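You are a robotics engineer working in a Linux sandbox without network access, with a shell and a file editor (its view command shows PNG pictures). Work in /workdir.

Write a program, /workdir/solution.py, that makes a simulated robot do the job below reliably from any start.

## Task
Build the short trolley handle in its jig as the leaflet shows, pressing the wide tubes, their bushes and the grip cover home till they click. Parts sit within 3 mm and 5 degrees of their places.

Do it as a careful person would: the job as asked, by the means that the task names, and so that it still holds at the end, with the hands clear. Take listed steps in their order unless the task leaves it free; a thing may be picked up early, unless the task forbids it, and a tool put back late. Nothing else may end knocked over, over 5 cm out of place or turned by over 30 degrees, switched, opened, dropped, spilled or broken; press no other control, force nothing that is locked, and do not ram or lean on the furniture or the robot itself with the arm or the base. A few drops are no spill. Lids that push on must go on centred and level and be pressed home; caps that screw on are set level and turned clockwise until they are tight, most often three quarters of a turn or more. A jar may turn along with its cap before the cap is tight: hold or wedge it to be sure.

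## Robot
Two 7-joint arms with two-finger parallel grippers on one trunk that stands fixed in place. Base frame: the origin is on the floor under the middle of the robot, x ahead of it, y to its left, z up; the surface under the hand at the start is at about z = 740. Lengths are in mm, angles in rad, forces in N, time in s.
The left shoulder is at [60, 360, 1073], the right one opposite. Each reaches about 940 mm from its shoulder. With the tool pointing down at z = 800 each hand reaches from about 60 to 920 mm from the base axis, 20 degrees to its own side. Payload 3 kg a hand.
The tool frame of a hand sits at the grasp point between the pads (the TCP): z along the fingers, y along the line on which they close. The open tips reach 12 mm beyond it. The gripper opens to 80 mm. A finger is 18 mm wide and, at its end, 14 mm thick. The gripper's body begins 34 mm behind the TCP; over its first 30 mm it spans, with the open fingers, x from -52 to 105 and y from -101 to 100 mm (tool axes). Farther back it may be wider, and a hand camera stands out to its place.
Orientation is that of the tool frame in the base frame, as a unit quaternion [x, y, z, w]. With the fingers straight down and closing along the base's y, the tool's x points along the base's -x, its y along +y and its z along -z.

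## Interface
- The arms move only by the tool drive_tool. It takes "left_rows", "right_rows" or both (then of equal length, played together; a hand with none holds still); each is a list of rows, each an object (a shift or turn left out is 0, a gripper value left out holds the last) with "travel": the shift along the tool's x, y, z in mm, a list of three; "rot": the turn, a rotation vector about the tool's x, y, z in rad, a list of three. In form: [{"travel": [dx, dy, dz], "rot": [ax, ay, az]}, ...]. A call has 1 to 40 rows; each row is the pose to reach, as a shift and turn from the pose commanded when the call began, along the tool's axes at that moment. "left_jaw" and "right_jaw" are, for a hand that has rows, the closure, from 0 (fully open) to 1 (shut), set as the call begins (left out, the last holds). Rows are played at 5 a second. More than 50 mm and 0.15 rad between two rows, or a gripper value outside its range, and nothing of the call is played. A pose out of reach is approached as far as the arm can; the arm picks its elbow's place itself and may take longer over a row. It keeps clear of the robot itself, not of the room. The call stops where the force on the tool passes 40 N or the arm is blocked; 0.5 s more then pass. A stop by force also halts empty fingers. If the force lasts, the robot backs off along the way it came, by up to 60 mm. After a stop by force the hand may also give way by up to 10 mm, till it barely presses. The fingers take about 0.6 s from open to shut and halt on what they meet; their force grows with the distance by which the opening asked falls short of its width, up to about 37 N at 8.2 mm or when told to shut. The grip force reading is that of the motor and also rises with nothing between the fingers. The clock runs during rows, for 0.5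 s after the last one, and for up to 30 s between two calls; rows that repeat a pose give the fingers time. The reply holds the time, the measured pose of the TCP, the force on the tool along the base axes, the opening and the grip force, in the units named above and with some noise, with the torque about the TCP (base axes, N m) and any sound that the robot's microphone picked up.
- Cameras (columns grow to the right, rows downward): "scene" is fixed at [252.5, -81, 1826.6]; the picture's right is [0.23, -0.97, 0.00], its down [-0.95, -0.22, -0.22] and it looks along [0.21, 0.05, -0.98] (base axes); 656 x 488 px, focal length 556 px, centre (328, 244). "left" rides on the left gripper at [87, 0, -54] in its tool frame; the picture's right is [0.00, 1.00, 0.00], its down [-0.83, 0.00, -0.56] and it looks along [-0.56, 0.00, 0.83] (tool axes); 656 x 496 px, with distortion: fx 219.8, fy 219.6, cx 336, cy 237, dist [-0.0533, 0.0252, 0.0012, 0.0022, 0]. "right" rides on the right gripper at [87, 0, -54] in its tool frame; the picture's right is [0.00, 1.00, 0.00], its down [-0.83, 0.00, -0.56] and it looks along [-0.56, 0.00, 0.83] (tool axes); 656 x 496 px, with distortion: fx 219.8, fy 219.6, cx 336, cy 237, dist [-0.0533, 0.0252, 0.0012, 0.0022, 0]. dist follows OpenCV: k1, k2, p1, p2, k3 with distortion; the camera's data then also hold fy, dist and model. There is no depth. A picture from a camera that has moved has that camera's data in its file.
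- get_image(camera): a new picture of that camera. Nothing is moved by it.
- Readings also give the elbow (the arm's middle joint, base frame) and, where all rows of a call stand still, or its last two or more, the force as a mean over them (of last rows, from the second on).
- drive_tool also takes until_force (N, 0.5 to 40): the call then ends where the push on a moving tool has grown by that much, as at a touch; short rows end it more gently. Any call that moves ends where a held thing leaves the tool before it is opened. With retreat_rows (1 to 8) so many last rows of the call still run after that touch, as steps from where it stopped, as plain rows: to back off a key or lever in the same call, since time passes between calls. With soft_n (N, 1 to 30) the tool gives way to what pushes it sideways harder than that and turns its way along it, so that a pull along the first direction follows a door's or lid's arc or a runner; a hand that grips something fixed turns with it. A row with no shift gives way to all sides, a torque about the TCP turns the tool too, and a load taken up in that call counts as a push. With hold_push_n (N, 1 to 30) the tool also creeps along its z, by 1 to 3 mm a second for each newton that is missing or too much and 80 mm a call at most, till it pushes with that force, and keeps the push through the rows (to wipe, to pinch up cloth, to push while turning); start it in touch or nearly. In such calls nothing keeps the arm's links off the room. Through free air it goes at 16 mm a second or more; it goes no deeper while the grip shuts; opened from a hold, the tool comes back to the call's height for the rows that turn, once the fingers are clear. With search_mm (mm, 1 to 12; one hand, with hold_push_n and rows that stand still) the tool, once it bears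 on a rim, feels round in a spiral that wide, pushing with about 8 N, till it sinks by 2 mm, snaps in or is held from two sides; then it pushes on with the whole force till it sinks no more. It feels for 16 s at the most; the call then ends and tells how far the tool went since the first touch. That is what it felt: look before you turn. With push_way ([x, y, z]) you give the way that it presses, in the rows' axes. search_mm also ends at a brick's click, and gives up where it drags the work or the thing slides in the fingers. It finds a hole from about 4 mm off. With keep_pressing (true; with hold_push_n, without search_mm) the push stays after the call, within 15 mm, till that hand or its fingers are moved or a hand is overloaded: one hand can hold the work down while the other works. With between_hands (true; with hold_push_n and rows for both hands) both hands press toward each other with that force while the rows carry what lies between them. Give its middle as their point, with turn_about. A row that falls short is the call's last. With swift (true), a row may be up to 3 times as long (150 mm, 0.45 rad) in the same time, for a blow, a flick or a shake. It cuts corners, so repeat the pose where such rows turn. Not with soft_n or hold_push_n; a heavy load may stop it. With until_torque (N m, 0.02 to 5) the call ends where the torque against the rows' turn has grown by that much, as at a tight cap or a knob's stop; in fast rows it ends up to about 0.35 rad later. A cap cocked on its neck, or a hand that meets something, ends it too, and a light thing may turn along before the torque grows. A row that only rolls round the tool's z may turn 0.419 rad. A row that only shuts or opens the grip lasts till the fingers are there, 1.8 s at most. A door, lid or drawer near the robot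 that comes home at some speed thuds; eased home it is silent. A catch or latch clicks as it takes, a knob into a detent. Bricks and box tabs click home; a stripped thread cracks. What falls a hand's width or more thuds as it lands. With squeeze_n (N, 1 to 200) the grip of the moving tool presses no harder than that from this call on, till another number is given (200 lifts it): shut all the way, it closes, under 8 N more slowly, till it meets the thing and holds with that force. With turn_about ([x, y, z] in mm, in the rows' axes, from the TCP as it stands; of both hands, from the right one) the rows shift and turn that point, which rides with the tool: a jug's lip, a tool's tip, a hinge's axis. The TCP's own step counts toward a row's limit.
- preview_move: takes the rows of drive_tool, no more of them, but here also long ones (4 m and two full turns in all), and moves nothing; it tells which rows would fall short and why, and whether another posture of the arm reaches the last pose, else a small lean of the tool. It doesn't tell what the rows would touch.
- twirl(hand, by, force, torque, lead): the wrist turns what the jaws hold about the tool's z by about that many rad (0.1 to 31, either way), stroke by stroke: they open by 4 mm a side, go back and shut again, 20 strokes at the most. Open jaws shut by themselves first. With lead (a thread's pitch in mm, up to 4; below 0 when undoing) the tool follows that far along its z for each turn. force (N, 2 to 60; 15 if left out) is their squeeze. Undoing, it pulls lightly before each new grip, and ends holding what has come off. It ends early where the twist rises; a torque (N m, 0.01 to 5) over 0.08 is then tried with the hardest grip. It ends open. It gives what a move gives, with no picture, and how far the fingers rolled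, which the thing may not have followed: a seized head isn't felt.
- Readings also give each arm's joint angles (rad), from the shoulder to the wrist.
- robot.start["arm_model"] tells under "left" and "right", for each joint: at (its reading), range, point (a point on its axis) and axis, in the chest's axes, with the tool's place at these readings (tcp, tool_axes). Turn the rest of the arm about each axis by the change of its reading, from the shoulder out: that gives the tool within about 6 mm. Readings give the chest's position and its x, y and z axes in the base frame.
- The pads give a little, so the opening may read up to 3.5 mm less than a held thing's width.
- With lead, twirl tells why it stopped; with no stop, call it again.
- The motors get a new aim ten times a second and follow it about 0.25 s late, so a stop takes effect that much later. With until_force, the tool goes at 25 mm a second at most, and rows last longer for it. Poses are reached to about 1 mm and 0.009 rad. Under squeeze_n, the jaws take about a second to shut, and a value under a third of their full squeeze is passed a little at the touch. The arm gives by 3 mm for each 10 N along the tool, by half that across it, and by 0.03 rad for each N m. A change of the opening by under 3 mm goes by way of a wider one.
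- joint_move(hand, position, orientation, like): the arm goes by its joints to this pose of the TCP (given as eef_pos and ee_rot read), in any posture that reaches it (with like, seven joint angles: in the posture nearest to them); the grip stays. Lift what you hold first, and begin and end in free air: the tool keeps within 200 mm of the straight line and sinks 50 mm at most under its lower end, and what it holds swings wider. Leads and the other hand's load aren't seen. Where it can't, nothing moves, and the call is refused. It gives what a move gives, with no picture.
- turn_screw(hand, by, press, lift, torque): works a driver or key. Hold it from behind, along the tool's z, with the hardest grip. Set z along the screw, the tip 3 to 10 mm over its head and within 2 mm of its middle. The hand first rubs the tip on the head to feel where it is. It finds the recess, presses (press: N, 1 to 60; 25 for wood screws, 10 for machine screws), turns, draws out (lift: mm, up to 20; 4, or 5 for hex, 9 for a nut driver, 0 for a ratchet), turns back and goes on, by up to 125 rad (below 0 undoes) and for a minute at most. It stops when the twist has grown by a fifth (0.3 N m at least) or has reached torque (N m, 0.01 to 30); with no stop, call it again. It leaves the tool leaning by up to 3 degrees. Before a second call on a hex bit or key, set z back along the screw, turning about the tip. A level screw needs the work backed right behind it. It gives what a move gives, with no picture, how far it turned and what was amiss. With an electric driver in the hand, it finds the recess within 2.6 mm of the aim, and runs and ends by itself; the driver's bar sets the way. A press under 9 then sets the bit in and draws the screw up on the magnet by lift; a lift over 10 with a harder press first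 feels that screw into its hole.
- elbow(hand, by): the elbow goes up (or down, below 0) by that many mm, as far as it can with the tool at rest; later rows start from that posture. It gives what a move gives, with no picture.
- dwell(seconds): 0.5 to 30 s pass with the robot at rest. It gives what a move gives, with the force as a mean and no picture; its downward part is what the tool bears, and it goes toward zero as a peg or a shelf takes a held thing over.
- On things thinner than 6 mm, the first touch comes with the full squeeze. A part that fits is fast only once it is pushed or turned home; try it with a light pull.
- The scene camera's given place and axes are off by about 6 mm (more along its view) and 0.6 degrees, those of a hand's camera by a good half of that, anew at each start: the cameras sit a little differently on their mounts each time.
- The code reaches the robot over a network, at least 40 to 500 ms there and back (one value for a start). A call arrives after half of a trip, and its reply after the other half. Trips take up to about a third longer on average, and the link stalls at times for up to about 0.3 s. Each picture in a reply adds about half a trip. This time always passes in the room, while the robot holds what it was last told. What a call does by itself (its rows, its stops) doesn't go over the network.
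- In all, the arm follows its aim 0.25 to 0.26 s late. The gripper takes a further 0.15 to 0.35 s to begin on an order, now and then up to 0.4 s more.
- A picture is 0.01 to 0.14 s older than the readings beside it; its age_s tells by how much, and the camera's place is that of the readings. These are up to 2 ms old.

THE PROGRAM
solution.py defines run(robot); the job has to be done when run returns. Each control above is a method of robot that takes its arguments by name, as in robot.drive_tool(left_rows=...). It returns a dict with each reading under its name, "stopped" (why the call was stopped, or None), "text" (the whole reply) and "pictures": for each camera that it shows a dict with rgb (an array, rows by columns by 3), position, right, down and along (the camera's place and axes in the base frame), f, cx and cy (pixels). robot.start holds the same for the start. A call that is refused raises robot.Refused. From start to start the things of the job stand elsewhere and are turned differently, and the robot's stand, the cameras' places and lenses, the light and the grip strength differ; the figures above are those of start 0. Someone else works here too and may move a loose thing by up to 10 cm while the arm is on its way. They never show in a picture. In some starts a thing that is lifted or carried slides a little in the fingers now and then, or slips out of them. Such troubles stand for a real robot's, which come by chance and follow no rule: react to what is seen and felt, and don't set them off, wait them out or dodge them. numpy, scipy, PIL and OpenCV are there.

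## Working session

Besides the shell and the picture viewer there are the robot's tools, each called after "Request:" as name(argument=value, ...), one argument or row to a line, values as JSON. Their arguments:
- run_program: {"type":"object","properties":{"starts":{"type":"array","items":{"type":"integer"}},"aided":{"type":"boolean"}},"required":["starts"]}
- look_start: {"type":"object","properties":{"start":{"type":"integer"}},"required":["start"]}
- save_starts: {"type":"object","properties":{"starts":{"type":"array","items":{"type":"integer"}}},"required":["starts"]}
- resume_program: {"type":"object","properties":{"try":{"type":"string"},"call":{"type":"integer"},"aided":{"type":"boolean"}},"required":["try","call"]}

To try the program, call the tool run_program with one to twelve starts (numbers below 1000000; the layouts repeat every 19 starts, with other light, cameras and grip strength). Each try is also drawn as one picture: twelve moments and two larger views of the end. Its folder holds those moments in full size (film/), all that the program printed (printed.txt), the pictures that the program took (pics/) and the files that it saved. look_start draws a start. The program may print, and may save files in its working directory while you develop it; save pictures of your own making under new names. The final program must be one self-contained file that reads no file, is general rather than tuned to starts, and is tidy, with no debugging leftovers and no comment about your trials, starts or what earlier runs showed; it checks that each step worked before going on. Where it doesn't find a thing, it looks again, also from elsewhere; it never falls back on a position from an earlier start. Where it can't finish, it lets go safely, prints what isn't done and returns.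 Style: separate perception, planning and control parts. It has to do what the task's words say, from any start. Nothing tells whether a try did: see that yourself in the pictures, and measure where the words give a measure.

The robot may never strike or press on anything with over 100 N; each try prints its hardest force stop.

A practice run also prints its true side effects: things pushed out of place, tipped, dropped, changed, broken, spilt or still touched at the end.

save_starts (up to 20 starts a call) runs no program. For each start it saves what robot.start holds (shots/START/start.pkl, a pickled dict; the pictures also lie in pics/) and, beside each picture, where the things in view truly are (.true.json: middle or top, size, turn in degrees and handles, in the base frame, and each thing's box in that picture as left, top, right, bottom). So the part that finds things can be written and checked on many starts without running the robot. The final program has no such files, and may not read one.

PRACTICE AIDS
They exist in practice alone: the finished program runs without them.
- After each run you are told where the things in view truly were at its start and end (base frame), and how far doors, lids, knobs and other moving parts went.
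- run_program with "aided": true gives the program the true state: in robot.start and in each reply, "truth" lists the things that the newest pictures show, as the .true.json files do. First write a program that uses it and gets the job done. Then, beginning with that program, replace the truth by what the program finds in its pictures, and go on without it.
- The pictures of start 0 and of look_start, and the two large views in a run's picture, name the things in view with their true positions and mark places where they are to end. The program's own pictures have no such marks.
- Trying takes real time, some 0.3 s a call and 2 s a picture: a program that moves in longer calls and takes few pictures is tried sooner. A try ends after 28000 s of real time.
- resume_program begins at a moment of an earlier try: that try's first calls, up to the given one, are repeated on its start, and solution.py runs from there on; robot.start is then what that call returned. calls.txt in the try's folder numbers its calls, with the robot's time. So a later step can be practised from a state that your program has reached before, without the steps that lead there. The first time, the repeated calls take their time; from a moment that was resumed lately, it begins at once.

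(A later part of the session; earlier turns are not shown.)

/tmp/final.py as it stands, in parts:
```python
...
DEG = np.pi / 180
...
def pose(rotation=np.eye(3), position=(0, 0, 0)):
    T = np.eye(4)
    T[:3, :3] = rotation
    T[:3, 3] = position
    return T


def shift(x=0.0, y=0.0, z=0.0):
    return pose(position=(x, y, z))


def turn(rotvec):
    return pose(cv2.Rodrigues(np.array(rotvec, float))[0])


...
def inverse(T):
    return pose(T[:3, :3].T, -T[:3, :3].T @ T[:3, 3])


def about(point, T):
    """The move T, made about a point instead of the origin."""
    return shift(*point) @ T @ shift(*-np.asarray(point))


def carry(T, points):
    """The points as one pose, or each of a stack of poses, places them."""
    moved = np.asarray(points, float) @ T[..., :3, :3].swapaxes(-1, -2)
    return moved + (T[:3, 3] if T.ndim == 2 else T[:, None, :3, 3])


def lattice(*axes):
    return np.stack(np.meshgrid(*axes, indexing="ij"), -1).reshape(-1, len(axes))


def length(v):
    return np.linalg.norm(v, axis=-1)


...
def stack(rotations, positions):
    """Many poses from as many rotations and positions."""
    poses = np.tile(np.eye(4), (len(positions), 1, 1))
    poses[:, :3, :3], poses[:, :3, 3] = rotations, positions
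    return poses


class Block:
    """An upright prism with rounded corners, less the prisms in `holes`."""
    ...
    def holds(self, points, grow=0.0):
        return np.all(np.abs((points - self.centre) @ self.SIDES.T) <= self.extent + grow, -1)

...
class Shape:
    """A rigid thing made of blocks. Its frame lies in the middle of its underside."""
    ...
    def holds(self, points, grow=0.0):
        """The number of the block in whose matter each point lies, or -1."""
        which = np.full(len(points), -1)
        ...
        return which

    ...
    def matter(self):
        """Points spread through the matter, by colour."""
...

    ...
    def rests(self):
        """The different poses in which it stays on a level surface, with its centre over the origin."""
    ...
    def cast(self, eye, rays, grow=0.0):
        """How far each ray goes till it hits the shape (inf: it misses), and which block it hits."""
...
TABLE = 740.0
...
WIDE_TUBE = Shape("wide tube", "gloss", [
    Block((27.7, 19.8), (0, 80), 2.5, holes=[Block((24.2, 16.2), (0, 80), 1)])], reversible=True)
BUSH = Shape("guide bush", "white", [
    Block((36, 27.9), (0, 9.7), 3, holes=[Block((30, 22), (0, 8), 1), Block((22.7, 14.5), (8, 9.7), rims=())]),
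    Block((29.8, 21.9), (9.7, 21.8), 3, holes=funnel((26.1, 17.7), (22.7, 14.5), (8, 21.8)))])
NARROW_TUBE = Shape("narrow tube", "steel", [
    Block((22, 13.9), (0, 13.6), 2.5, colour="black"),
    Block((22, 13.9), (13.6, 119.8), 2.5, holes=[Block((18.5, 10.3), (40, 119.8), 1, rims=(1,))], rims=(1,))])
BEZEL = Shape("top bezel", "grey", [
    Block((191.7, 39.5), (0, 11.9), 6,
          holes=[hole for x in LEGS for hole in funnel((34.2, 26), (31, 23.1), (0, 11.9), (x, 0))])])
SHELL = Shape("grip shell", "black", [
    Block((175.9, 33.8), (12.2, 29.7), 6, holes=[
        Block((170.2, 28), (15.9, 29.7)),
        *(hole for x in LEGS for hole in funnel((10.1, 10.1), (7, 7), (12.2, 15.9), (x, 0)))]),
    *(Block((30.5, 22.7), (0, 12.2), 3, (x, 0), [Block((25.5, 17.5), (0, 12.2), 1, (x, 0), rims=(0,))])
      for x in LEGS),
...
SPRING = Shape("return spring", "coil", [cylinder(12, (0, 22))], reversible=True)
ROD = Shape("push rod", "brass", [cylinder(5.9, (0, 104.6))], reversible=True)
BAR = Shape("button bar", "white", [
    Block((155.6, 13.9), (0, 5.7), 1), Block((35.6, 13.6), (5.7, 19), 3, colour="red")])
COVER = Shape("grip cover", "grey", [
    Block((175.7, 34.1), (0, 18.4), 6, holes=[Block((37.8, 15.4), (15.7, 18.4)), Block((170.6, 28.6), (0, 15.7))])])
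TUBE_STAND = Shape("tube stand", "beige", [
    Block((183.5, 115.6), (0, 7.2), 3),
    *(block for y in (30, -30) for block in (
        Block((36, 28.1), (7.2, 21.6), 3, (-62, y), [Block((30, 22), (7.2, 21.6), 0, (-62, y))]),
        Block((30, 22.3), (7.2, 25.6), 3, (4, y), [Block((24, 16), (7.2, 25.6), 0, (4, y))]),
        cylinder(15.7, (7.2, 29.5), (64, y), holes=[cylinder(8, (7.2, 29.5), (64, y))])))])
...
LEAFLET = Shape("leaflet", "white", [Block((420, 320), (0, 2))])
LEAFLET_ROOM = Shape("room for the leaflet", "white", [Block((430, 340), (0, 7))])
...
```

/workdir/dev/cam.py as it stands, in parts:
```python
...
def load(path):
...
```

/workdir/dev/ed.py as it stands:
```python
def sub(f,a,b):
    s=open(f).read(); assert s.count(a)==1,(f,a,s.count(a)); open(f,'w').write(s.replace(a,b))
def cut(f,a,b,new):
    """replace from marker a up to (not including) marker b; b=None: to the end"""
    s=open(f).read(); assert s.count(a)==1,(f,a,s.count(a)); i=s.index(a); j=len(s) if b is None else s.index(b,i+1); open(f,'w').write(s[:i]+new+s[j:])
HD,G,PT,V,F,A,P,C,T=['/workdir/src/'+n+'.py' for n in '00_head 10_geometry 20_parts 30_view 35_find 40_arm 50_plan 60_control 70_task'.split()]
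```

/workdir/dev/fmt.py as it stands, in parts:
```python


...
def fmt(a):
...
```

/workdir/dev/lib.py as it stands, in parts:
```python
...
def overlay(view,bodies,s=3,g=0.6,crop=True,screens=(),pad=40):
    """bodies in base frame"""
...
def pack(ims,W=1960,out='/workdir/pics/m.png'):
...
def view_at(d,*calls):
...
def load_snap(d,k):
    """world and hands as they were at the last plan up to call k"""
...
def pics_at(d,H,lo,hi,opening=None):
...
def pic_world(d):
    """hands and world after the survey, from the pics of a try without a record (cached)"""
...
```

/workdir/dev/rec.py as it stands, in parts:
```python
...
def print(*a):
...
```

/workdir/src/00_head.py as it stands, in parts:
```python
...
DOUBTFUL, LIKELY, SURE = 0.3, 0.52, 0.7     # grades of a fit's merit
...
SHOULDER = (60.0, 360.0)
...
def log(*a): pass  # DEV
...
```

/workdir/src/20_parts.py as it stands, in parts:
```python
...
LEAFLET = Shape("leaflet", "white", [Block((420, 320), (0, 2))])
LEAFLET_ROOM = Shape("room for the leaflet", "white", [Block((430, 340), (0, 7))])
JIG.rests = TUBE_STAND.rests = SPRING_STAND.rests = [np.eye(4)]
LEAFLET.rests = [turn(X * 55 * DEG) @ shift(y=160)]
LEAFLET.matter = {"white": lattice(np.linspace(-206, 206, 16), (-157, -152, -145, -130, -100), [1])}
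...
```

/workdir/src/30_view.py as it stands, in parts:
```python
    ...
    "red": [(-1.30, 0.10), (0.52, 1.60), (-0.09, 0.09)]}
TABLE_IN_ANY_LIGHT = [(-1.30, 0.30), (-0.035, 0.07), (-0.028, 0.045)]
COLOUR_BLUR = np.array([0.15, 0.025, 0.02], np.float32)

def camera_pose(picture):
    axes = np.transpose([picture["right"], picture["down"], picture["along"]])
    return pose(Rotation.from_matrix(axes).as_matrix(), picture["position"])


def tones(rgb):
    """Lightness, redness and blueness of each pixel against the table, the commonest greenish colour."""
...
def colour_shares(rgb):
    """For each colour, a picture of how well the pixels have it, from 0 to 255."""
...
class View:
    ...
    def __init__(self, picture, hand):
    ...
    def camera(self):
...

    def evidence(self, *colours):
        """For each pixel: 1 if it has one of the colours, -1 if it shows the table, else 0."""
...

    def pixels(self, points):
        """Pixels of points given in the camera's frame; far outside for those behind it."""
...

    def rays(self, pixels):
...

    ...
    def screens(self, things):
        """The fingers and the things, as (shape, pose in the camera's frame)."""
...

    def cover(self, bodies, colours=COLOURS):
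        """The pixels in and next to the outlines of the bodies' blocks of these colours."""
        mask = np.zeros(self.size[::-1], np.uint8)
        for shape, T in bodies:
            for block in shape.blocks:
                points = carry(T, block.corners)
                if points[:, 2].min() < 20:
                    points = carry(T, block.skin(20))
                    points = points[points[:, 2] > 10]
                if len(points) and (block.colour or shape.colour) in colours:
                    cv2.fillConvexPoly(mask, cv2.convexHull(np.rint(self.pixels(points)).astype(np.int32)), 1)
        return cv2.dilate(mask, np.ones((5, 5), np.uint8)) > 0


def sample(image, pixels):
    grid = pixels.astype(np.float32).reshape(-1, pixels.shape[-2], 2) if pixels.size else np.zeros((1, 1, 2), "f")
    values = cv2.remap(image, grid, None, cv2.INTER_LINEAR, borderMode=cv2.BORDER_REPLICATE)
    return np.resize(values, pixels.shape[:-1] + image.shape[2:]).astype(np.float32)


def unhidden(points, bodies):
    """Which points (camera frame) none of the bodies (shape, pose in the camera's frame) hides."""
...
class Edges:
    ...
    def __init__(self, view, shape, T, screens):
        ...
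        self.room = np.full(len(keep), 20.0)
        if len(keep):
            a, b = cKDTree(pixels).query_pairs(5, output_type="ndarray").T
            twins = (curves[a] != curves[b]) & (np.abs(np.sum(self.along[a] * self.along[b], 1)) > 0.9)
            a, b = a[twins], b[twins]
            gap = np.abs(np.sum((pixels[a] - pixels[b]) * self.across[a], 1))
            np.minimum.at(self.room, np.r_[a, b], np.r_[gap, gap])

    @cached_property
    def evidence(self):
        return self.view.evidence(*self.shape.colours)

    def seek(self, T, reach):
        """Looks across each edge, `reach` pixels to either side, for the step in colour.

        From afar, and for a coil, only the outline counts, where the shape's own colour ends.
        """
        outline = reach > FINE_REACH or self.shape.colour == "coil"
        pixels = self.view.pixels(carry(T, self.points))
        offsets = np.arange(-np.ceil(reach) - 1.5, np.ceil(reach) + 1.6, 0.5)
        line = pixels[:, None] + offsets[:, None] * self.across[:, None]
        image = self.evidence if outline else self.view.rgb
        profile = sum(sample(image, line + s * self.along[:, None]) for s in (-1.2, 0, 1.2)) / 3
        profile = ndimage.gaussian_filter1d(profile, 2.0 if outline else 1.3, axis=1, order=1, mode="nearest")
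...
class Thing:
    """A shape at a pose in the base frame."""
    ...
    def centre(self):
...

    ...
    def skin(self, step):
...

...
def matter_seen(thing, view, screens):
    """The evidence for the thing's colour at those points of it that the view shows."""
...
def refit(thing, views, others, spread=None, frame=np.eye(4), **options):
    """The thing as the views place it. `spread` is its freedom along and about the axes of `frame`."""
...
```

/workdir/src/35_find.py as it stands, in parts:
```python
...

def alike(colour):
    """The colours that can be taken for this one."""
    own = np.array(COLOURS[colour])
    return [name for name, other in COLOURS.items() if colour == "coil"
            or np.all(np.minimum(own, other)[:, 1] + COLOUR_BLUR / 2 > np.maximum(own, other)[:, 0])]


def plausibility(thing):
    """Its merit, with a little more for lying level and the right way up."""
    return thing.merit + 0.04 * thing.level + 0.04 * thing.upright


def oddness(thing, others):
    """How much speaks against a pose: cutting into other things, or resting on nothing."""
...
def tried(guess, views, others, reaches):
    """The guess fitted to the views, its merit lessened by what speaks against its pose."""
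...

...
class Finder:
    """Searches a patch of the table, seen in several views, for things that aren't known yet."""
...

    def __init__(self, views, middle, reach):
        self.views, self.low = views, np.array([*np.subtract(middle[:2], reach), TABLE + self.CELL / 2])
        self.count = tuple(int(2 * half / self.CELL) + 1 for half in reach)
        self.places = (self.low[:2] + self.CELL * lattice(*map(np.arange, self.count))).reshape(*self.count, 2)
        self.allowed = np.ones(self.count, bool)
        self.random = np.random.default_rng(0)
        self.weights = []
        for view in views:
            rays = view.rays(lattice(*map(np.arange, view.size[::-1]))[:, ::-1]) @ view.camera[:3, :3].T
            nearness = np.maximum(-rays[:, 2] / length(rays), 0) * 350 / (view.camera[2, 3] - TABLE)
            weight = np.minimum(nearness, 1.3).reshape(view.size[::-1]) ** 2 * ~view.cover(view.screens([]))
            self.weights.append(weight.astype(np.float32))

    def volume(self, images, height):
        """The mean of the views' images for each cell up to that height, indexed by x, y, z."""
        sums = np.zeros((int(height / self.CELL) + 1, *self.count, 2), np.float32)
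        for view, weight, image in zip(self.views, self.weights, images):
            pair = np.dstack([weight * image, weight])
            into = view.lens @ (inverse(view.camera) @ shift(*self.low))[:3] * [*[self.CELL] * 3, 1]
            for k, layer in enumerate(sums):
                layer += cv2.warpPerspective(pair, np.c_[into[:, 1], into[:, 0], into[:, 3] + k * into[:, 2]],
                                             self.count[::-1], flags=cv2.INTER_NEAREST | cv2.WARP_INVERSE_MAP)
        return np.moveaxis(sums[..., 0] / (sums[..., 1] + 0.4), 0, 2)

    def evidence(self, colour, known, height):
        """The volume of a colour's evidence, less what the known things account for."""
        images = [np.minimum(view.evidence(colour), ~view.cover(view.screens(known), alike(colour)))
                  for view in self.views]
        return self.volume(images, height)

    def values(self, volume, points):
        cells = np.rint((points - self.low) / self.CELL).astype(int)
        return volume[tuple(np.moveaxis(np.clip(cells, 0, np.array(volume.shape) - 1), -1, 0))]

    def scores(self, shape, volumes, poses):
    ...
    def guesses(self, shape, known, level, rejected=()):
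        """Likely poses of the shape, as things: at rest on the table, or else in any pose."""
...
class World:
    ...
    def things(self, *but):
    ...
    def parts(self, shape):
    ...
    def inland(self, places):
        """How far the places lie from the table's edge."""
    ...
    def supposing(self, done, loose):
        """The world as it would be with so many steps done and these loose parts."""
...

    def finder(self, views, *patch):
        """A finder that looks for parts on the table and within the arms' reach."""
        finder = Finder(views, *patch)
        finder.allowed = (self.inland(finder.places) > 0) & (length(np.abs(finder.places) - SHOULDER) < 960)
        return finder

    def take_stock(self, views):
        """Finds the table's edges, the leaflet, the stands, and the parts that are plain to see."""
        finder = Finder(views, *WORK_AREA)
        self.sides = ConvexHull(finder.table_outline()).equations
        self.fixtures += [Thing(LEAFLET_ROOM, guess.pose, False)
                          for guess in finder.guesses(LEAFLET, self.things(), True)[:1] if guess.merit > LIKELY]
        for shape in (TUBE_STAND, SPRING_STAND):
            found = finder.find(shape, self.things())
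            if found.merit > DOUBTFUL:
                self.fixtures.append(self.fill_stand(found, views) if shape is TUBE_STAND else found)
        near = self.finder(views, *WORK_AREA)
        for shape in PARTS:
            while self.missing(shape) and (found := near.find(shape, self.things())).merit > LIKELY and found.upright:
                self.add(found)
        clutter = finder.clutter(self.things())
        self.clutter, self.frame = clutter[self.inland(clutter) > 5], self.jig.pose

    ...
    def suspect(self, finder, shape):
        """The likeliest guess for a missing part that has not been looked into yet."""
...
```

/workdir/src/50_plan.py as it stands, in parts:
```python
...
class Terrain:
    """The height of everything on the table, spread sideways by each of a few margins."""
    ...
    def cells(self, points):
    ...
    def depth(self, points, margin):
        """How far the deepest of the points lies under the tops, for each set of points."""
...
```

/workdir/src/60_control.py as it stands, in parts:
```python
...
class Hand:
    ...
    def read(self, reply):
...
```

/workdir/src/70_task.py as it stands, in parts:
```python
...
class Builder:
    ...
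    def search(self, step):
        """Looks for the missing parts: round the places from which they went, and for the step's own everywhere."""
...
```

```bash
cd /workdir; cat > dev/drops2.py <<'E'
import sys,re,glob
for f in sorted(glob.glob('runs/*/log.txt')):
    L=open(f).read().split('\n')
    for i,l in enumerate(L):
        if 'PRINT' in l and 'slipped out' in l:
            name=l.split('PRINT ')[1].split(':')[0]; k=int(l.split()[0])
            at=re.search(r'T\(\[(.*?)\]',[x for x in L[:i] if ' T([' in x and '   . ' in x][-1])[1].split()
            nxt=[x for x in L[i:] if ' found <' in x or ' pressed ' in x and 0][:1]
            nrev=sum(' review ' in x for x in L[i:L.index(nxt[0],i)]) if nxt else -1
            print(f[5:-8],k,name[:8],[round(float(a)) for a in at],'rev',nrev,re.sub(r'yaw \S+ |\[[^\[]*\]>|found <\w+ \w+|  +','',nxt[0])[:90] if nxt else None)
E
python dev/drops2.py
```

```text
018_start5 119 wide tub [760, -320, 954] rev 0  127  [ 837.4 -361.6753.8] up [1. 0. 0.] m 0.78 
018_start6 72 foot bra [635, 150, 876] rev 0 80  [554.4 166.6 756.8] m 0.82 
019_start11 100 foot bra [495, 426, 783] rev 1  116  [493.8 427.3 756.8] m 0.76 
019_start16 299 return s [698, -212, 998] rev 1  315  [ 714.8 -153.6748.3] up [-0.010.990.13] free m 0.60 
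019_start16 470 grip cov [781, 164, 1005] rev 1  486  [830.5 252.5 749.2] up [-0.0. -1.] m 0.66 
019_start4 268 guide bu [554, 22, 939] rev 1  284  [562.-78.4 753.3] up [ 0.-0.97 -0.24] m 0.80 
019_start4 299 guide bu [594, -420, 1040] rev 2  367  [ 928.8 -331.5750.9] m 0.78 
019_start7 95 foot bra [636, 99, 885] rev 1  111  [613.5 158.8 770.7] up [-0.040.021.] free m 0.55 
020_start3 321 return s [410, -138, 988] rev 1  338  [ 409.8 -140.8751. ] m 0.61 
020_start3 354 return s [419, -126, 987] rev 1  371  [ 406.7 -139.3751. ] m 0.59 
021_start11 299 narrow t [634, 271, 1027] rev 6  389  [926.9 485.8 747. ] up [ 0. -1.0.] m 0.50 
021_start15 239 top beze [556, 395, 938] rev 1  255  [560.9 393.3 746. ] m 0.76 
021_start17 229 narrow t [699, -228, 883] rev 5  320  [935.7 285.1 752.8] up [ 0.031.-0.01] free m 0.50 
022_start23 176 foot bra [547, 268, 895] rev 1  194  [442.3 286.1 756.8] m 0.77 
022_start25 296 top beze [618, 437, 778] rev 1  313  [617.3 430.746. ] m 0.75 
022_start4 211 guide bu [664, 110, 928] rev 1  227  [782.869.5 757.1] up [ 0.970.-0.25] m 0.80 
022_start4 396 grip she [620, 451, 948] rev 1  412  [653.455.5 756.9] up [ 0. -1.0.] m 0.67 
022_start4 599 button b [647, 662, 989] rev 1  615  [645.9 662.2 749.5] m 0.78 
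023_start24 488 grip cov [804, 303, 780] rev 1  505  [799.1 310.9 749.2] m 0.73 
023_start24 517 grip cov [799, 313, 972] rev 4  598  [835.3 228.3 749.2] up [-0.0. -1.] m 0.44 
023_start24 610 grip cov [784, 252, 908] rev 5  696  [833.6 227.5 749.2] up [-0.0. -1.] m 0.46 
023_start24 708 grip cov [719, 462, 1040] rev 1  724  [801.2 372.7 749.2] up [-0.0. -1.] m 0.54 
023_start24 750 grip cov [620, -270, 1052] rev 1  766  [ 706.-390.5749.2] m 0.77 
023_start36 594 grip cov [702, 210, 952] rev 1  610  [699.5 211.749.2] m 0.76 
024_start52 416 push rod [558, 34, 1067] rev 1  432  [538.344.5 769.3] up [-0.60.8-0.01] free m 0.72 
024_start64 331 grip she [666, 358, 968] rev 1  347  [669.5 355.4 761.9] m 0.61 
027_start106 351 return s [557, -31, 790] rev 1  370  [558.2 -31.3 751. ] m 0.61 
027_start109 399 push rod [625, -252, 869] rev 1  416  [ 622.8 -250.8799.4] up [0.06 0.04 1.] free m 0.88 
027_start109 430 push rod [684, -250, 1054] rev 1  446  [ 740.-306.1746.4] up [ 0.1.-0.1] free m 0.86 
027_start109 549 grip cov [708, 230, 1005] rev 1  565  [709.1 189.5 749.2] m 0.77 
028_start112 233 narrow t [694, -216, 1030] rev 1  249  [ 762.7 -265.2749.7] up [-0.40.920.] free m 0.66 
028_start112 373 return s [584, -282, 974] rev 1  389  [ 582.5 -280.8751. ] m 0.54 
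028_start112 450 push rod [640, -290, 1018] rev 4  532  [ 610.7 -325.8759.3] up [0.82 0.48 0.33] free m 0.87 
028_start113 297 top beze [551, 466, 778] rev 1  313  [549.1 439.8 746. ] m 0.78 
028_start113 353 grip she [622, 356, 926] rev 1  369  [594.9 353.8 756.9] up [ 0. -1.0.] m 0.71 
028_start113 537 grip cov [704, 355, 993] rev 1  553  [705.6 354.6 749.2] m 0.74 
028_start113 567 grip cov [707, 354, 938] rev 1  583  [705.8 354.4 749.2] m 0.75 
```

```bash
cd /workdir; cat > dev/syn.py <<'E'
"""synthetic parts painted into real pictures; random resting poses"""
from scipy.optimize import minimize
TONE={'black':(-1.15,.12,.08),'gloss':(-1.2,.14,.1),'grey':(-.2,.135,.085),'white':(.35,.165,.025),'steel':(.1,.12,.04),'brass':(-.05,.38,-.62),'red':(-.45,1.0,0),'coil':(.2,.145,.065)}
def table_rgb(rgb):
    l,r,b=tones(rgb); m=(abs(l)<.1)&(abs(r)<.02)&(abs(b)<.02); return np.median(rgb[m],0)+12.
def colour_of(tab,c,dl):
    l,r,b=TONE[c]; l=l+np.asarray(dl,float); r=r+.07*np.clip(l,-.5,.3); g=l-(r+b)/3
    return tab*np.exp(np.stack([g+r,g,g+b],-1))-12
def painted(view,part,known,rng):
    v=copy.copy(view); v.__dict__.pop('_acc',None); T=inverse(v.camera)@part.pose; S=3; sh=part.shape; scr=v.screens(known)
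    px=v.pixels(carry(T,sh.corners)); lo=np.clip(px.min(0)-4,0,v.size).astype(int); hi=np.clip(px.max(0)+5,0,v.size).astype(int)
    if (hi-lo).min()<3 or carry(T,sh.corners)[:,2].min()<20: return v
    if not hasattr(view,'tab'): view.tab=table_rgb(view.rgb)
    w,h=(hi-lo)*S; im=np.zeros((h,w,4),'f'); bg=v.rgb[lo[1]:hi[1],lo[0]:hi[0]].astype('f')
    if sh is SPRING:
        a=np.linspace(0,2*np.pi*7,900); P=np.c_[5.4*np.cos(a),5.4*np.sin(a),np.clip((a-4)/(a[-1]-8),0,1)*20.8+.6]; Q=carry(T,P); ok=unhidden(Q,scr)
        for k in np.argsort(-Q[:,2]):
            if ok[k]:
                u=(v.pixels(Q[k:k+1])[0]-lo+.5)*S-.5; r=.65*v.focal[0]/Q[k,2]*S; dl=.25*np.sin(2*a[k]+1)-.05*(Q[k,2]-Q[:,2].mean())*.5
                cv2.circle(im,(int(u[0]*8),int(u[1]*8)),int(r*8),(*map(float,colour_of(view.tab,'coil',dl-.1)),1),-1,cv2.LINE_8,3)
    else:
        uv=(lattice(np.arange(h),np.arange(w))[:,::-1]+.5)/S-.5+lo; rays=v.rays(uv); dep,wh=sh.cast(inverse(T)[:3,3],rays@T[:3,:3])
        hit=np.isfinite(dep); Q=rays*np.where(hit,dep,0)[:,None]; hit[hit]=unhidden(Q[hit],scr); G=carry(v.camera,Q).reshape(h,w,3)
        n=np.cross(np.gradient(G,axis=0),np.gradient(G,axis=1)).reshape(-1,3); n/=length(n)[:,None]+1e-9; dl=.35*(np.abs(n[:,2])-1)+.08*n[:,0]
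        f=im.reshape(-1,4)
        for k,b in enumerate(sh.blocks):
            m=hit&(wh==k); f[m,:3]=colour_of(view.tab,b.colour or sh.colour,dl[m]); f[m,3]=1
    im=cv2.GaussianBlur(cv2.resize(im,tuple(hi-lo),interpolation=cv2.INTER_AREA),(0,0),.6)
    shade=1-.25*cv2.GaussianBlur(im[...,3],(0,0),2)[...,None]
    v.rgb=v.rgb.copy(); v.rgb[lo[1]:hi[1],lo[0]:hi[0]]=np.clip(bg*shade*(1-im[...,3:])+im[...,:3]+rng.normal(size=bg.shape)*im[...,3:],0,255)
    v.shares=colour_shares(v.rgb); return v
def resting(shape,W,where,rng):
    """a pose of least height near a random one on the heights of the known things"""
    under=where=='jig'; ter=Terrain(W.supposing(min(len(W.built),7),W.loose) if under else W); skin=shape.skin(2.5)
    for _ in range(300):
        base,half={'stand':(next(t for t in W.fixtures if t.shape is TUBE_STAND).pose,(90,58)),'jig':(W.frame,(125,45)),'top':(W.frame,(70,10))}[where]
        xy=carry(base,[*rng.uniform(-1,1,2)*half,0])[:2]; rests=[r for r in shape.rests if carry(r,shape.centre)[2]<20] or shape.rests
        T0=shift(*xy)@turn(Z*rng.uniform(0,6.3))@rests[rng.integers(len(rests))]; c=carry(T0,shape.balance)
        def at(x):
            T=about(c,turn([*x,0]))@T0; return shift(z=ter.depth(carry(T,skin),0))@T
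        x=minimize(lambda x:carry(at(x),shape.balance)[2],[0,0],method='Nelder-Mead',options=dict(initial_simplex=[[0,0],[.15,0],[0,.15]],xatol=.003,fatol=.02)).x
        t=Thing(shape,at(x),False); P=t.skin(2.5); con=P[P[:,2]-ter.tops[(0,*ter.cells(P))]<.7,:2]-c[:2]
        ang=np.sort(np.arctan2(con[:,1],con[:,0])); stable=len(con)>1 and (np.diff(np.r_[ang,ang[0]+2*np.pi]).max()<np.pi+.25 or length(con).min()<2)
        if stable and length(x)<.5 and oddness(t,W.things())<.03 and (where=='top' or t.centre[2]<TABLE+50) and P[:,2].min()>TABLE-.5 and t.centre[2]-TABLE>carry(T0,shape.centre)[2]+2: return t
CASES=[('024_start52',416),('027_start106',351),('027_start109',399),('027_start109',430),('027_start109',549),('028_start112',233),('028_start112',373),('028_start112',450),('028_start113',297),('028_start113',353),('028_start113',537),('024_start64',331)]
def drop_case(i):
    """hands, world without the fallen part, the part as it was found, the four views round the place, the place, the last near views"""
    if i==len(CASES):
        d='runs/032_start217'; H,W=pic_world(d); W=W.supposing(11,[t for t in W.loose if t.shape in(BAR,COVER) or t.shape is ROD and t.centre[0]>630])
        views=pics_at(d,H,444,450,0); part=refit(Thing(ROD,shift(555,-145,750.5)@turn(Z*9*DEG)@turn(X*np.pi/2)@shift(z=-52.3),False),views,W.things())
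        return list(H.values()),W,part,views,np.array([560,-160,740.]),views
    d,k=CASES[i]; d='runs/'+d; L=[l for l in open(d+'/log.txt') if l.split() and l.split()[0].isdigit() and int(l.split()[0])>k]
    fl=next(l for l in L if ' found <' in l); kf=int(fl.split()[0]); c=np.array(re.search(r'\[(.*?)\]',fl)[1].split(),float)
    B,W,hands=load_snap(d,min(j for j in pickle.load(open(d+'/snap.pkl','rb')) if j>=kf)); part=min(W.loose,key=lambda t:length(t.centre-c))
    B,W,hands=load_snap(d,min(j for j in pickle.load(open(d+'/snap.pkl','rb')) if j>k)); W.loose=[t for t in W.loose if length(t.centre-part.centre)>1]; W.hints=[]
    looks=[int(l.split()[0]) for l in L if '. look' in l]
    at=[l for l in open(d+'/log.txt') if l.split()[:2]==[str(k),'.']][0]; place=np.array([*map(float,re.search(r'T\(\[(.*?)\]',at)[1].split()[:2]),TABLE])
    return hands,W,part,view_at(d,*looks[:4]),place,view_at(d,*[j for j in looks if j<=kf][-4:])
E
cat > dev/t23.py <<'E'
"""real drops: does the first guess find the part; best false merits of all shapes"""
exec(open('/workdir/dev/lib.py').read()); exec(open('/workdir/dev/syn.py').read()); cv2.setNumThreads(1)
for i in map(int,sys.argv[2:]):
    hands,W,part,views,place,near=drop_case(i); t=time.time(); F=W.finder(views,place,(220,220))
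    g=W.suspect(F,part.shape); s=f'{i} {part.shape.name} e {length(g.centre-part.centre):.1f} m {g.merit:.2f} near {tried(part,near,W.things(),(2.5,2,1.5)).merit:.2f} {time.time()-t:.0f}s'
    if sys.argv[1]=='f':
        W.loose.append(part)
        for sh in (WIDE_TUBE,NARROW_TUBE,BUSH,BEZEL,SPRING,ROD):
            g=W.suspect(F,sh); s+=f' | {sh.name.split()[-1][:3]} {g.merit:.2f}'+(f' {g.centre.round().astype(int)}' if g.merit>.4 else '')
    print(s,flush=True)
E
cat > dev/t24.py <<'E'
exec(open('/workdir/dev/lib.py').read()); exec(open('/workdir/dev/syn.py').read())
hands,W,part,views,place,near=drop_case(5); W.loose.append(part); rng=np.random.default_rng(1); vs=views[:]
for sh,wh in((SPRING,'stand'),(SPRING,'jig'),(ROD,'stand'),(BUSH,'stand'),(NARROW_TUBE,'jig')):
    t=resting(sh,W,wh,rng); print(fmt(t)); vs=[painted(v,t,W.things(),rng) for v in vs]; W.loose.append(t)
s=W.parts(SPRING)[0]; vs=[painted(v,Thing(SPRING,shift(-25,0)@s.pose),W.things(),rng) for v in vs]
pack([cv2.resize(v.rgb,None,fx=1.45,fy=1.45) for v in vs[1:3]])
E
python dev/t24.py; (python dev/t23.py f 0 1 2 3 4 5 > /tmp/a &  python dev/t23.py f 6 7 8 9 10 11 12 > /tmp/b; wait; cat /tmp/a /tmp/b)
```

```text
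<return spring [ 660.1 -189.9  753.1] yaw -61.2 up [ 0. -1.  0.] free m 0.00 []>
<return spring [576.2 155.8 760.6] yaw 6.8 up [0.01 0.02 1.  ] free m 0.00 []>
<push rod [ 648.4 -218.2  768.4] yaw -79.6 up [ 0. -1.  0.] free m 0.00 []>
<guide bush [ 613.  -286.   758.1] yaw -97.8 free m 0.00 []>
<narrow tube [628.5 109.3 762.1] yaw 149.2 up [ 0.38 -0.9   0.21] free m 0.00 []>
0 push rod e 1.1 m 0.70 near 0.72 1s | tub 0.43 [348  41 780] | tub 0.25 | bus 0.00 | bez 0.00 | spr 0.18 | rod 0.17
1 return spring e 0.8 m 0.59 near 0.61 1s | tub 0.24 | tub 0.19 | bus 0.16 | bez 0.10 | spr 0.00 | rod 0.20
2 push rod e 0.5 m 0.85 near 0.88 0s | tub 0.32 | tub 0.53 [ 891 -228  747] | bus 0.55 [ 855 -234  753] | bez 0.00 | spr 0.23 | rod 0.25
3 push rod e 3.8 m 0.36 near 0.86 2s | tub 0.10 | tub 0.47 [ 904 -273  894] | bus 0.69 [ 898 -230  753] | bez 0.42 [ 847 -278  925] | spr 0.15 | rod 0.26
4 grip cover e 0.3 m 0.77 near 0.77 1s | tub 0.00 | tub 0.53 [851 176 768] | bus 0.46 [837 172 753] | bez 0.41 [499  67 923] | spr 0.19 | rod 0.27
5 narrow tube e 2.9 m 0.55 near 0.66 2s | tub 0.05 | tub 0.50 [ 914 -122  751] | bus 0.44 [ 901 -116  757] | bez 0.38 | spr 0.22 | rod 0.14
6 return spring e 0.4 m 0.59 near 0.54 1s | tub 0.55 [596 -68 854] | tub 0.22 | bus 0.26 | bez 0.09 | spr 0.06 | rod 0.40
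7 push rod e 200.3 m 0.42 near 0.87 2s | tub 0.27 | tub 0.33 | bus 0.37 | bez 0.23 | spr 0.00 | rod 0.41 [ 459 -427  822]
8 top bezel e 0.3 m 0.79 near 0.78 1s | tub 0.27 | tub 0.22 | bus 0.19 | bez 0.32 | spr 0.00 | rod 0.29
9 grip shell e 0.3 m 0.77 near 0.71 2s | tub 0.27 | tub 0.41 [842 326 917] | bus 0.53 [851 325 753] | bez 0.13 | spr 0.16 | rod 0.23
10 grip cover e 0.3 m 0.79 near 0.74 1s | tub 0.57 [618 130 820] | tub 0.39 | bus 0.45 [863 326 753] | bez 0.31 | spr 0.15 | rod 0.40 [494 146 836]
11 grip shell e 0.5 m 0.60 near 0.61 3s | tub 0.22 | tub 0.46 [928 183 747] | bus 0.44 [901 182 753] | bez 0.18 | spr 0.19 | rod 0.28
12 push rod e 215.2 m 0.30 near 0.84 2s | tub 0.48 [342 -43 754] | tub 0.33 | bus 0.59 [796 -30 753] | bez 0.16 | spr 0.51 [353  17 755] | rod 0.31
```

View /workdir/pics/m.png

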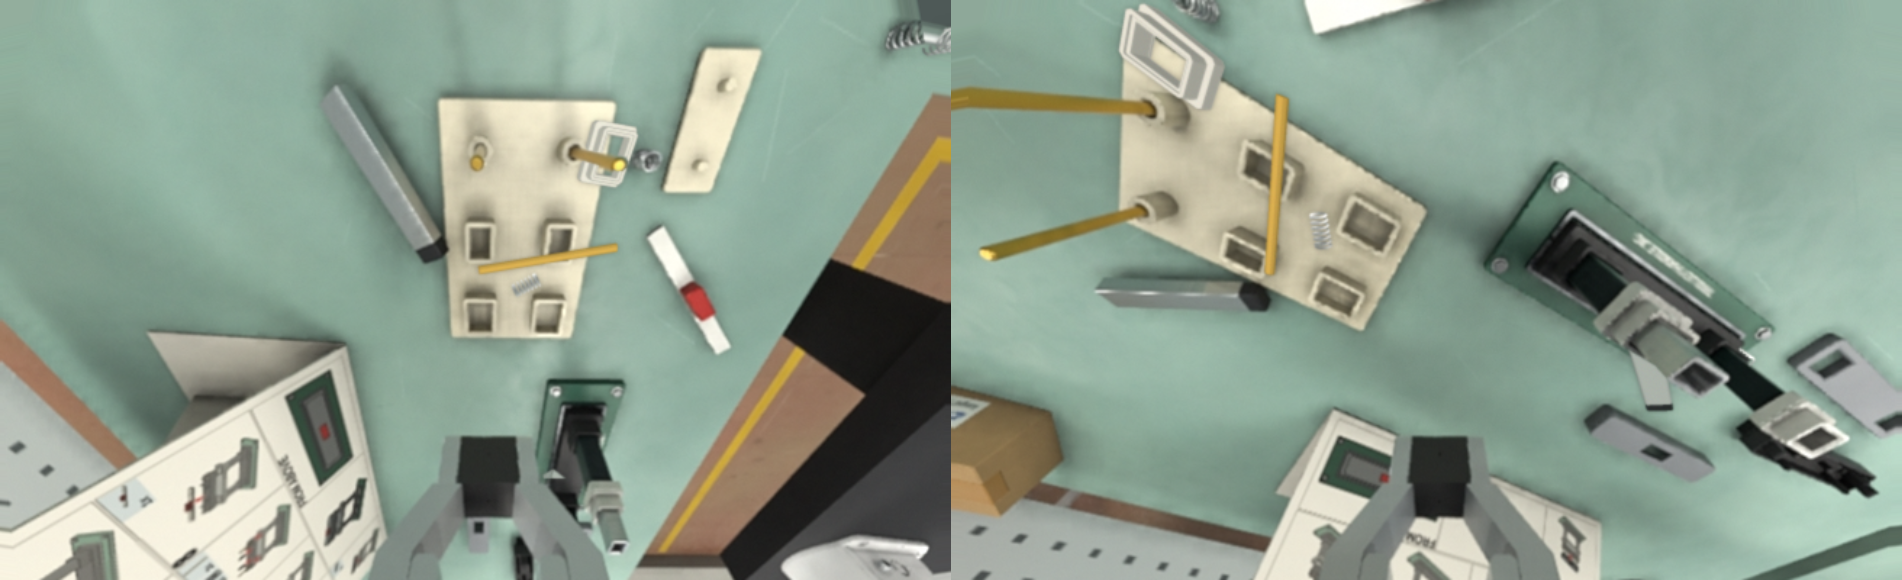

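```bash
cd /workdir; sed -i "s/dl=.25\*np.sin(2\*a\[k\]+1)-/dl=-.25+.45*np.sin(2*a[k]+1)-/" dev/syn.py
cat > dev/t25.py <<'E'
"""synthetic falls onto fixtures: t25 seed n shape-words"""
exec(open('/workdir/dev/lib.py').read()); exec(open('/workdir/dev/syn.py').read()); cv2.setNumThreads(1)
N={'wide':WIDE_TUBE,'narrow':NARROW_TUBE,'bush':BUSH,'spring':SPRING,'rod':ROD,'bezel':BEZEL,'shell':SHELL,'cover':COVER,'bar':BAR}
where=sys.argv[1]; res={n:[] for n in sys.argv[3:]}
for i in {'stand':(2,3,5,6,7,12),'jig':(0,1,4,12),'top':(0,1,4)}[where]:
    hands,W,part,views,place,near=drop_case(i); W.loose.append(part)
    for n in res:
        for k in range(int(sys.argv[2])):
            rng=np.random.default_rng([i,k]); f=f'/tmp/rest_{where}_{i}_{n}_{k}.npy'
            if not os.path.exists(f): t=resting(N[n],W,where,rng); np.save(f,t.pose if t else np.eye(4))
            t=Thing(N[n],np.load(f),False)
            if t.pose[2,3]==0: continue
            if sorted(len(matter_seen(t,v,v.screens(W.things()))) for v in views)[-2]<50: res[n].append('hid'); continue
            vs=[painted(v,t,W.things(),rng) for v in views]; F=W.finder(vs,(place+t.centre)/2,(220,220)); W.doubts=[]; r='--(%.2f)'%tried(t,vs,W.things(),(2.5,1.5)).merit
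            for j in range(3):
                g=W.suspect(F,t.shape)
                if g.merit<=.2: break
                if length(g.centre-t.centre)<8: r=f'{j}:{g.merit:.2f}'; break
                W.doubts.append(g)
            res[n].append(r)
for n,r in res.items(): print(where,n,f"{sum(':' in x for x in r)}/{sum(x!='hid' for x in r)}",*r)
E
time (python dev/t25.py stand 2 wide narrow bush spring rod > /tmp/a &  python dev/t25.py jig 3 wide narrow bush spring rod > /tmp/b; wait; cat /tmp/a /tmp/b)
```

```text
stand wide 12/12 0:0.91 0:0.93 0:0.86 0:0.86 0:0.89 0:0.87 0:0.88 0:0.91 0:0.88 0:0.93 0:0.84 0:0.89
stand narrow 6/12 --(0.76) 2:0.83 0:0.76 --(0.82) 0:0.79 --(0.76) --(0.59) 0:0.77 0:0.89 --(0.61) 0:0.80 --(0.75)
stand bush 3/11 --(0.87) 0:0.83 --(0.87) --(0.87) --(0.88) --(0.84) --(0.81) 0:0.81 0:0.65 --(0.83) --(0.87) hid
stand spring 1/11 --(0.79) --(0.68) --(0.68) --(0.78) --(0.71) --(0.50) --(0.72) --(0.67) --(0.73) --(0.77) 0:0.77 hid
stand rod 0/11 --(0.93) --(0.94) --(0.94) --(0.93) --(0.92) --(0.90) --(0.94) --(0.93) --(0.93) --(0.94) --(0.93) hid
jig wide 6/10 0:0.82 0:0.82 0:0.79 hid 0:0.83 0:0.84 --(0.82) --(0.78) --(0.79) 2:0.88 hid --(0.82)
jig narrow 7/11 0:0.85 0:0.81 0:0.83 --(0.83) --(0.87) 0:0.86 --(0.80) hid 0:0.88 0:0.81 0:0.86 --(0.83)
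jig bush 5/11 0:0.74 0:0.88 0:0.64 --(0.87) --(0.89) hid 0:0.75 --(0.82) --(0.87) 0:0.88 --(0.83) --(0.85)
jig spring 3/10 0:0.38 hid --(0.70) --(0.80) --(0.61) hid --(0.76) --(0.75) --(0.73) --(0.67) 1:0.70 1:0.79
jig rod 8/8 0:0.95 0:0.94 0:0.93 hid hid hid 0:0.96 0:0.92 0:0.95 0:0.95 hid 0:0.95
real	5m44.089s
user	10m41.766s
sys	0m0.635s
```

```bash
cd /workdir; python - <<'E'
exec(open('dev/ed.py').read())
sub(PT,'''LEAFLET_ROOM = Shape("room for the leaflet", "white", [Block((430, 340), (0, 7))])
''','''LEAFLET_ROOM = Shape("room for the leaflet", "white", [Block((430, 340), (0, 7))])
LEAFLET_FOOT = Shape("leaflet's foot", "white", [Block((430, 200), (0, 3), at=(0, 100))])
''')
sub(V,'''TABLE_IN_ANY_LIGHT =''','''EVEN_COLOURS = "green", "black", "gloss", "grey", "beige"       # against which another part shows
TABLE_IN_ANY_LIGHT =''')
cut(V,'''        for shape, T in bodies:
            for block in shape.blocks:''','''

def sample''','''        for shape, T in bodies:
            for block in (block for block in shape.blocks if (block.colour or shape.colour) in colours):
                points = carry(T, block.corners)
                if points[:, 2].min() < 20:
                    points = carry(T, block.skin(20))
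                    points = points[points[:, 2] > 10]
                if len(points):
                    cv2.fillConvexPoly(mask, cv2.convexHull(np.rint(self.pixels(points)).astype(np.int32)), 1)
        return cv2.dilate(mask, np.ones((5, 5), np.uint8)) > 0

    @lru_cache(8)
    def unexplained(self, colour, *known):
        """For each pixel: 0 if the known things would account for its having this colour, else 1."""
        bodies, uneven = self.screens(known), set(alike(colour)) - set(EVEN_COLOURS)
        shares = [self.cover(bodies, [even]) * self.shares[even] for even in EVEN_COLOURS]
        return (1 - np.max(shares, 0) / np.float32(255)) * ~self.cover(bodies, uneven)
''')
s=open(F).read(); i=s.index('def alike'); j=s.index('def plausibility'); al=s[i:j]; sub(F,al,''); sub(V,'def camera_pose',al+'def camera_pose')
cut(F,'''    def __init__(self, views, middle, reach):''','''    def volume''','''    def __init__(self, views, middle, reach):
        self.views, self.low = views, np.array([*np.subtract(middle[:2], reach), TABLE + self.CELL / 2])
        self.count = tuple(int(2 * half / self.CELL) + 1 for half in reach)
        self.places = (self.low[:2] + self.CELL * lattice(*map(np.arange, self.count))).reshape(*self.count, 2)
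        self.allowed = np.ones(self.count, bool)
        self.random = np.random.default_rng(0)
        self.weights = []
        for view in views:
            rays = view.rays(lattice(*map(np.arange, view.size[::-1]))[:, ::-1]) @ view.camera[:3, :3].T
            nearness = np.maximum(-rays[:, 2] / length(rays), 0) * 350 / (view.camera[2, 3] - TABLE)
            weight = np.minimum(nearness, 1.3).reshape(view.size[::-1]) ** 2 * ~view.cover(view.screens([]))
            self.weights.append(weight.astype(np.float32))

    def confine(self, world):
        """Leaves out the places beyond the arms' reach, and whatever is seen beyond the table's edge."""
        self.allowed = (world.inland(self.places) > 0) & (length(np.abs(self.places) - SHOULDER) < 960)
        for view, weight in zip(self.views, self.weights):
            rays = view.rays(np.argwhere(weight)[:, ::-1]) @ view.camera[:3, :3].T
            ends = view.camera[:3, 3] + rays * (TABLE - view.camera[2, 3]) / rays[:, 2:]
            weight[weight > 0] *= (world.inland(ends) > 0) | view.cover(view.screens(world.built))[weight > 0]
        return self

''')
cut(F,'''    def evidence(self, colour, known, height):''','''    def values''','''    def evidence(self, colour, known, height):
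        """The volume of a colour's evidence, less what the known things account for, and negative within them."""
        volume = self.volume([np.minimum(view.evidence(colour), view.unexplained(colour, *known))
                              for view in self.views], height)
        for thing in known:
            cells = np.rint((carry(thing.pose, thing.shape.core) - self.low) / self.CELL).astype(int)
            volume[tuple(cells[np.all((cells >= 0) & (cells < volume.shape), 1)].T)] = -0.5
        return volume

''')
sub(G,'''    @cached_property
    def halo(self):''','''    @cached_property
    def core(self):
        """Points, close together, well within the matter."""
        points = lattice(*(np.arange(low + 1, high, 2.5) for low, high in zip(self.low, self.high)))
        return points[self.holds(points, -0.9) >= 0]

    @cached_property
    def halo(self):''')
cut(F,'''    def finder(self, views, *patch):''','''    def take_stock''','''    def finder(self, views, *patch):
        return Finder(views, *patch).confine(self)

''')
sub(F,'''        self.fixtures += [Thing(LEAFLET_ROOM, guess.pose, False)
                          for guess in finder.guesses(LEAFLET, self.things(), True)[:1] if guess.merit > LIKELY]
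''','''        for guess in finder.guesses(LEAFLET, self.things(), True)[:1]:
            if guess.merit > LIKELY:
                self.fixtures += [Thing(LEAFLET_ROOM, guess.pose, False),
                                  Thing(LEAFLET_FOOT, guess.pose @ inverse(LEAFLET.rests[0]), False)]
''')
open('dev/syn.py','a').write('''_dc=drop_case
def drop_case(i):
    r=_dc(i); W=r[1]
    if not any(t.shape is LEAFLET_FOOT for t in W.fixtures): W.fixtures=W.fixtures+[Thing(LEAFLET_FOOT,t.pose@inverse(LEAFLET.rests[0]),False) for t in W.fixtures if t.shape is LEAFLET_ROOM]
    return r
''')
E
cat > dev/t24.py <<'E'
exec(open('/workdir/dev/lib.py').read()); exec(open('/workdir/dev/syn.py').read())
ims=[]
for i,js in((3,(1,2)),(12,(1,3))):
    hands,W,part,views,place,near=drop_case(i)
    ims+=[overlay(views[j],[(t.shape,t.pose) for t in W.fixtures if 'leaf' in t.shape.name],s=1,g=1,crop=False) for j in js]
pack(ims,W=1320)
E
python dev/t24.py; (python dev/t23.py f 0 1 2 3 4 5 > /tmp/a &  python dev/t23.py f 6 7 8 9 10 11 12 > /tmp/b; wait; cat /tmp/a /tmp/b)
time (python dev/t25.py stand 2 wide narrow bush spring rod > /tmp/a &  python dev/t25.py jig 3 wide narrow bush spring rod > /tmp/b; wait; cat /tmp/a /tmp/b)
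```

```text
0 push rod e 1.2 m 0.71 near 0.72 2s | tub 0.67 [712 175 754] | tub 0.42 [706 218 747] | bus 0.31 | bez 0.19 | spr 0.41 [706 183 746] | rod 0.29
1 return spring e 0.8 m 0.59 near 0.61 1s | tub 0.45 [636 190 809] | tub 0.44 [ 710 -125  789] | bus 0.00 | bez 0.00 | spr 0.40 [661 196 784] | rod 0.00
2 push rod e 0.5 m 0.85 near 0.88 0s | tub 0.00 | tub 0.14 | bus 0.00 | bez 0.00 | spr 0.00 | rod 0.21
3 push rod e 21.8 m 0.51 near 0.86 2s | tub 0.51 [570 -37 898] | tub 0.21 | bus 0.00 | bez 0.00 | spr 0.00 | rod 0.16
4 grip cover e 0.3 m 0.77 near 0.77 1s | tub 0.57 [569  99 883] | tub 0.34 | bus 0.27 | bez 0.00 | spr 0.22 | rod 0.30
5 narrow tube e 3.0 m 0.55 near 0.66 3s | tub 0.00 | tub 0.22 | bus 0.20 | bez 0.16 | spr 0.22 | rod 0.14
6 return spring e 0.4 m 0.59 near 0.54 2s | tub 0.39 | tub 0.30 | bus 0.22 | bez 0.00 | spr 0.21 | rod 0.23
7 push rod e 34.6 m 0.29 near 0.87 3s | tub 0.21 | tub 0.40 | bus 0.00 | bez 0.00 | spr 0.09 | rod 0.25
8 top bezel e 0.3 m 0.79 near 0.78 1s | tub 0.57 [703 331 756] | tub 0.44 [715 383 751] | bus 0.13 | bez 0.00 | spr 0.32 | rod 0.11
9 grip shell e 0.3 m 0.77 near 0.71 2s | tub 0.56 [702 403 754] | tub 0.21 | bus 0.00 | bez 0.00 | spr 0.34 | rod 0.00
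10 grip cover e 0.3 m 0.79 near 0.74 1s | tub 0.50 [708 327 754] | tub 0.39 | bus 0.00 | bez 0.00 | spr 0.21 | rod 0.47 [559 170 890]
11 grip shell e 0.5 m 0.60 near 0.61 3s | tub 0.57 [831 258 754] | tub 0.54 [827 265 770] | bus 0.27 | bez 0.00 | spr 0.36 | rod 0.00
12 push rod e 1.1 m 0.82 near 0.84 1s | tub 0.32 | tub 0.61 [ 493 -276  783] | bus 0.08 | bez 0.00 | spr 0.15 | rod 0.00
stand wide 12/12 0:0.91 0:0.93 0:0.86 0:0.86 0:0.90 0:0.87 0:0.88 0:0.91 0:0.88 0:0.93 0:0.84 0:0.89
stand narrow 11/12 0:0.77 0:0.84 0:0.79 0:0.83 0:0.80 0:0.77 0:0.60 0:0.77 0:0.89 --(0.61) 0:0.80 0:0.75
stand bush 11/11 0:0.87 0:0.21 0:0.87 0:0.87 0:0.88 0:0.84 0:0.81 0:0.81 0:0.91 0:0.82 0:0.88 hid
stand spring 10/11 0:0.79 0:0.69 0:0.68 0:0.79 --(0.72) 0:0.44 0:0.73 0:0.68 0:0.73 0:0.79 0:0.77 hid
stand rod 11/11 0:0.93 0:0.94 0:0.94 0:0.93 0:0.92 0:0.90 0:0.95 0:0.93 0:0.93 0:0.94 0:0.93 hid
jig wide 8/10 0:0.82 0:0.82 0:0.80 hid --(0.82) 0:0.84 2:0.82 1:0.79 --(0.79) 0:0.88 hid 0:0.82
jig narrow 8/11 0:0.85 0:0.80 0:0.85 --(0.83) --(0.87) 0:0.85 0:0.82 hid 0:0.88 0:0.81 0:0.86 --(0.83)
jig bush 9/11 0:0.68 0:0.89 0:0.85 0:0.87 0:0.89 hid 0:0.75 --(0.82) 0:0.87 0:0.88 --(0.83) 0:0.85
jig spring 5/10 0:0.72 hid --(0.71) 0:0.81 --(0.61) hid 0:0.76 --(0.75) --(0.73) 0:0.47 --(0.67) 0:0.78
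jig rod 8/8 0:0.95 0:0.90 0:0.93 hid hid hid 0:0.95 0:0.92 0:0.95 0:0.95 hid 0:0.96
real	5m29.342s
user	8m49.174s
sys	0m5.021s
```

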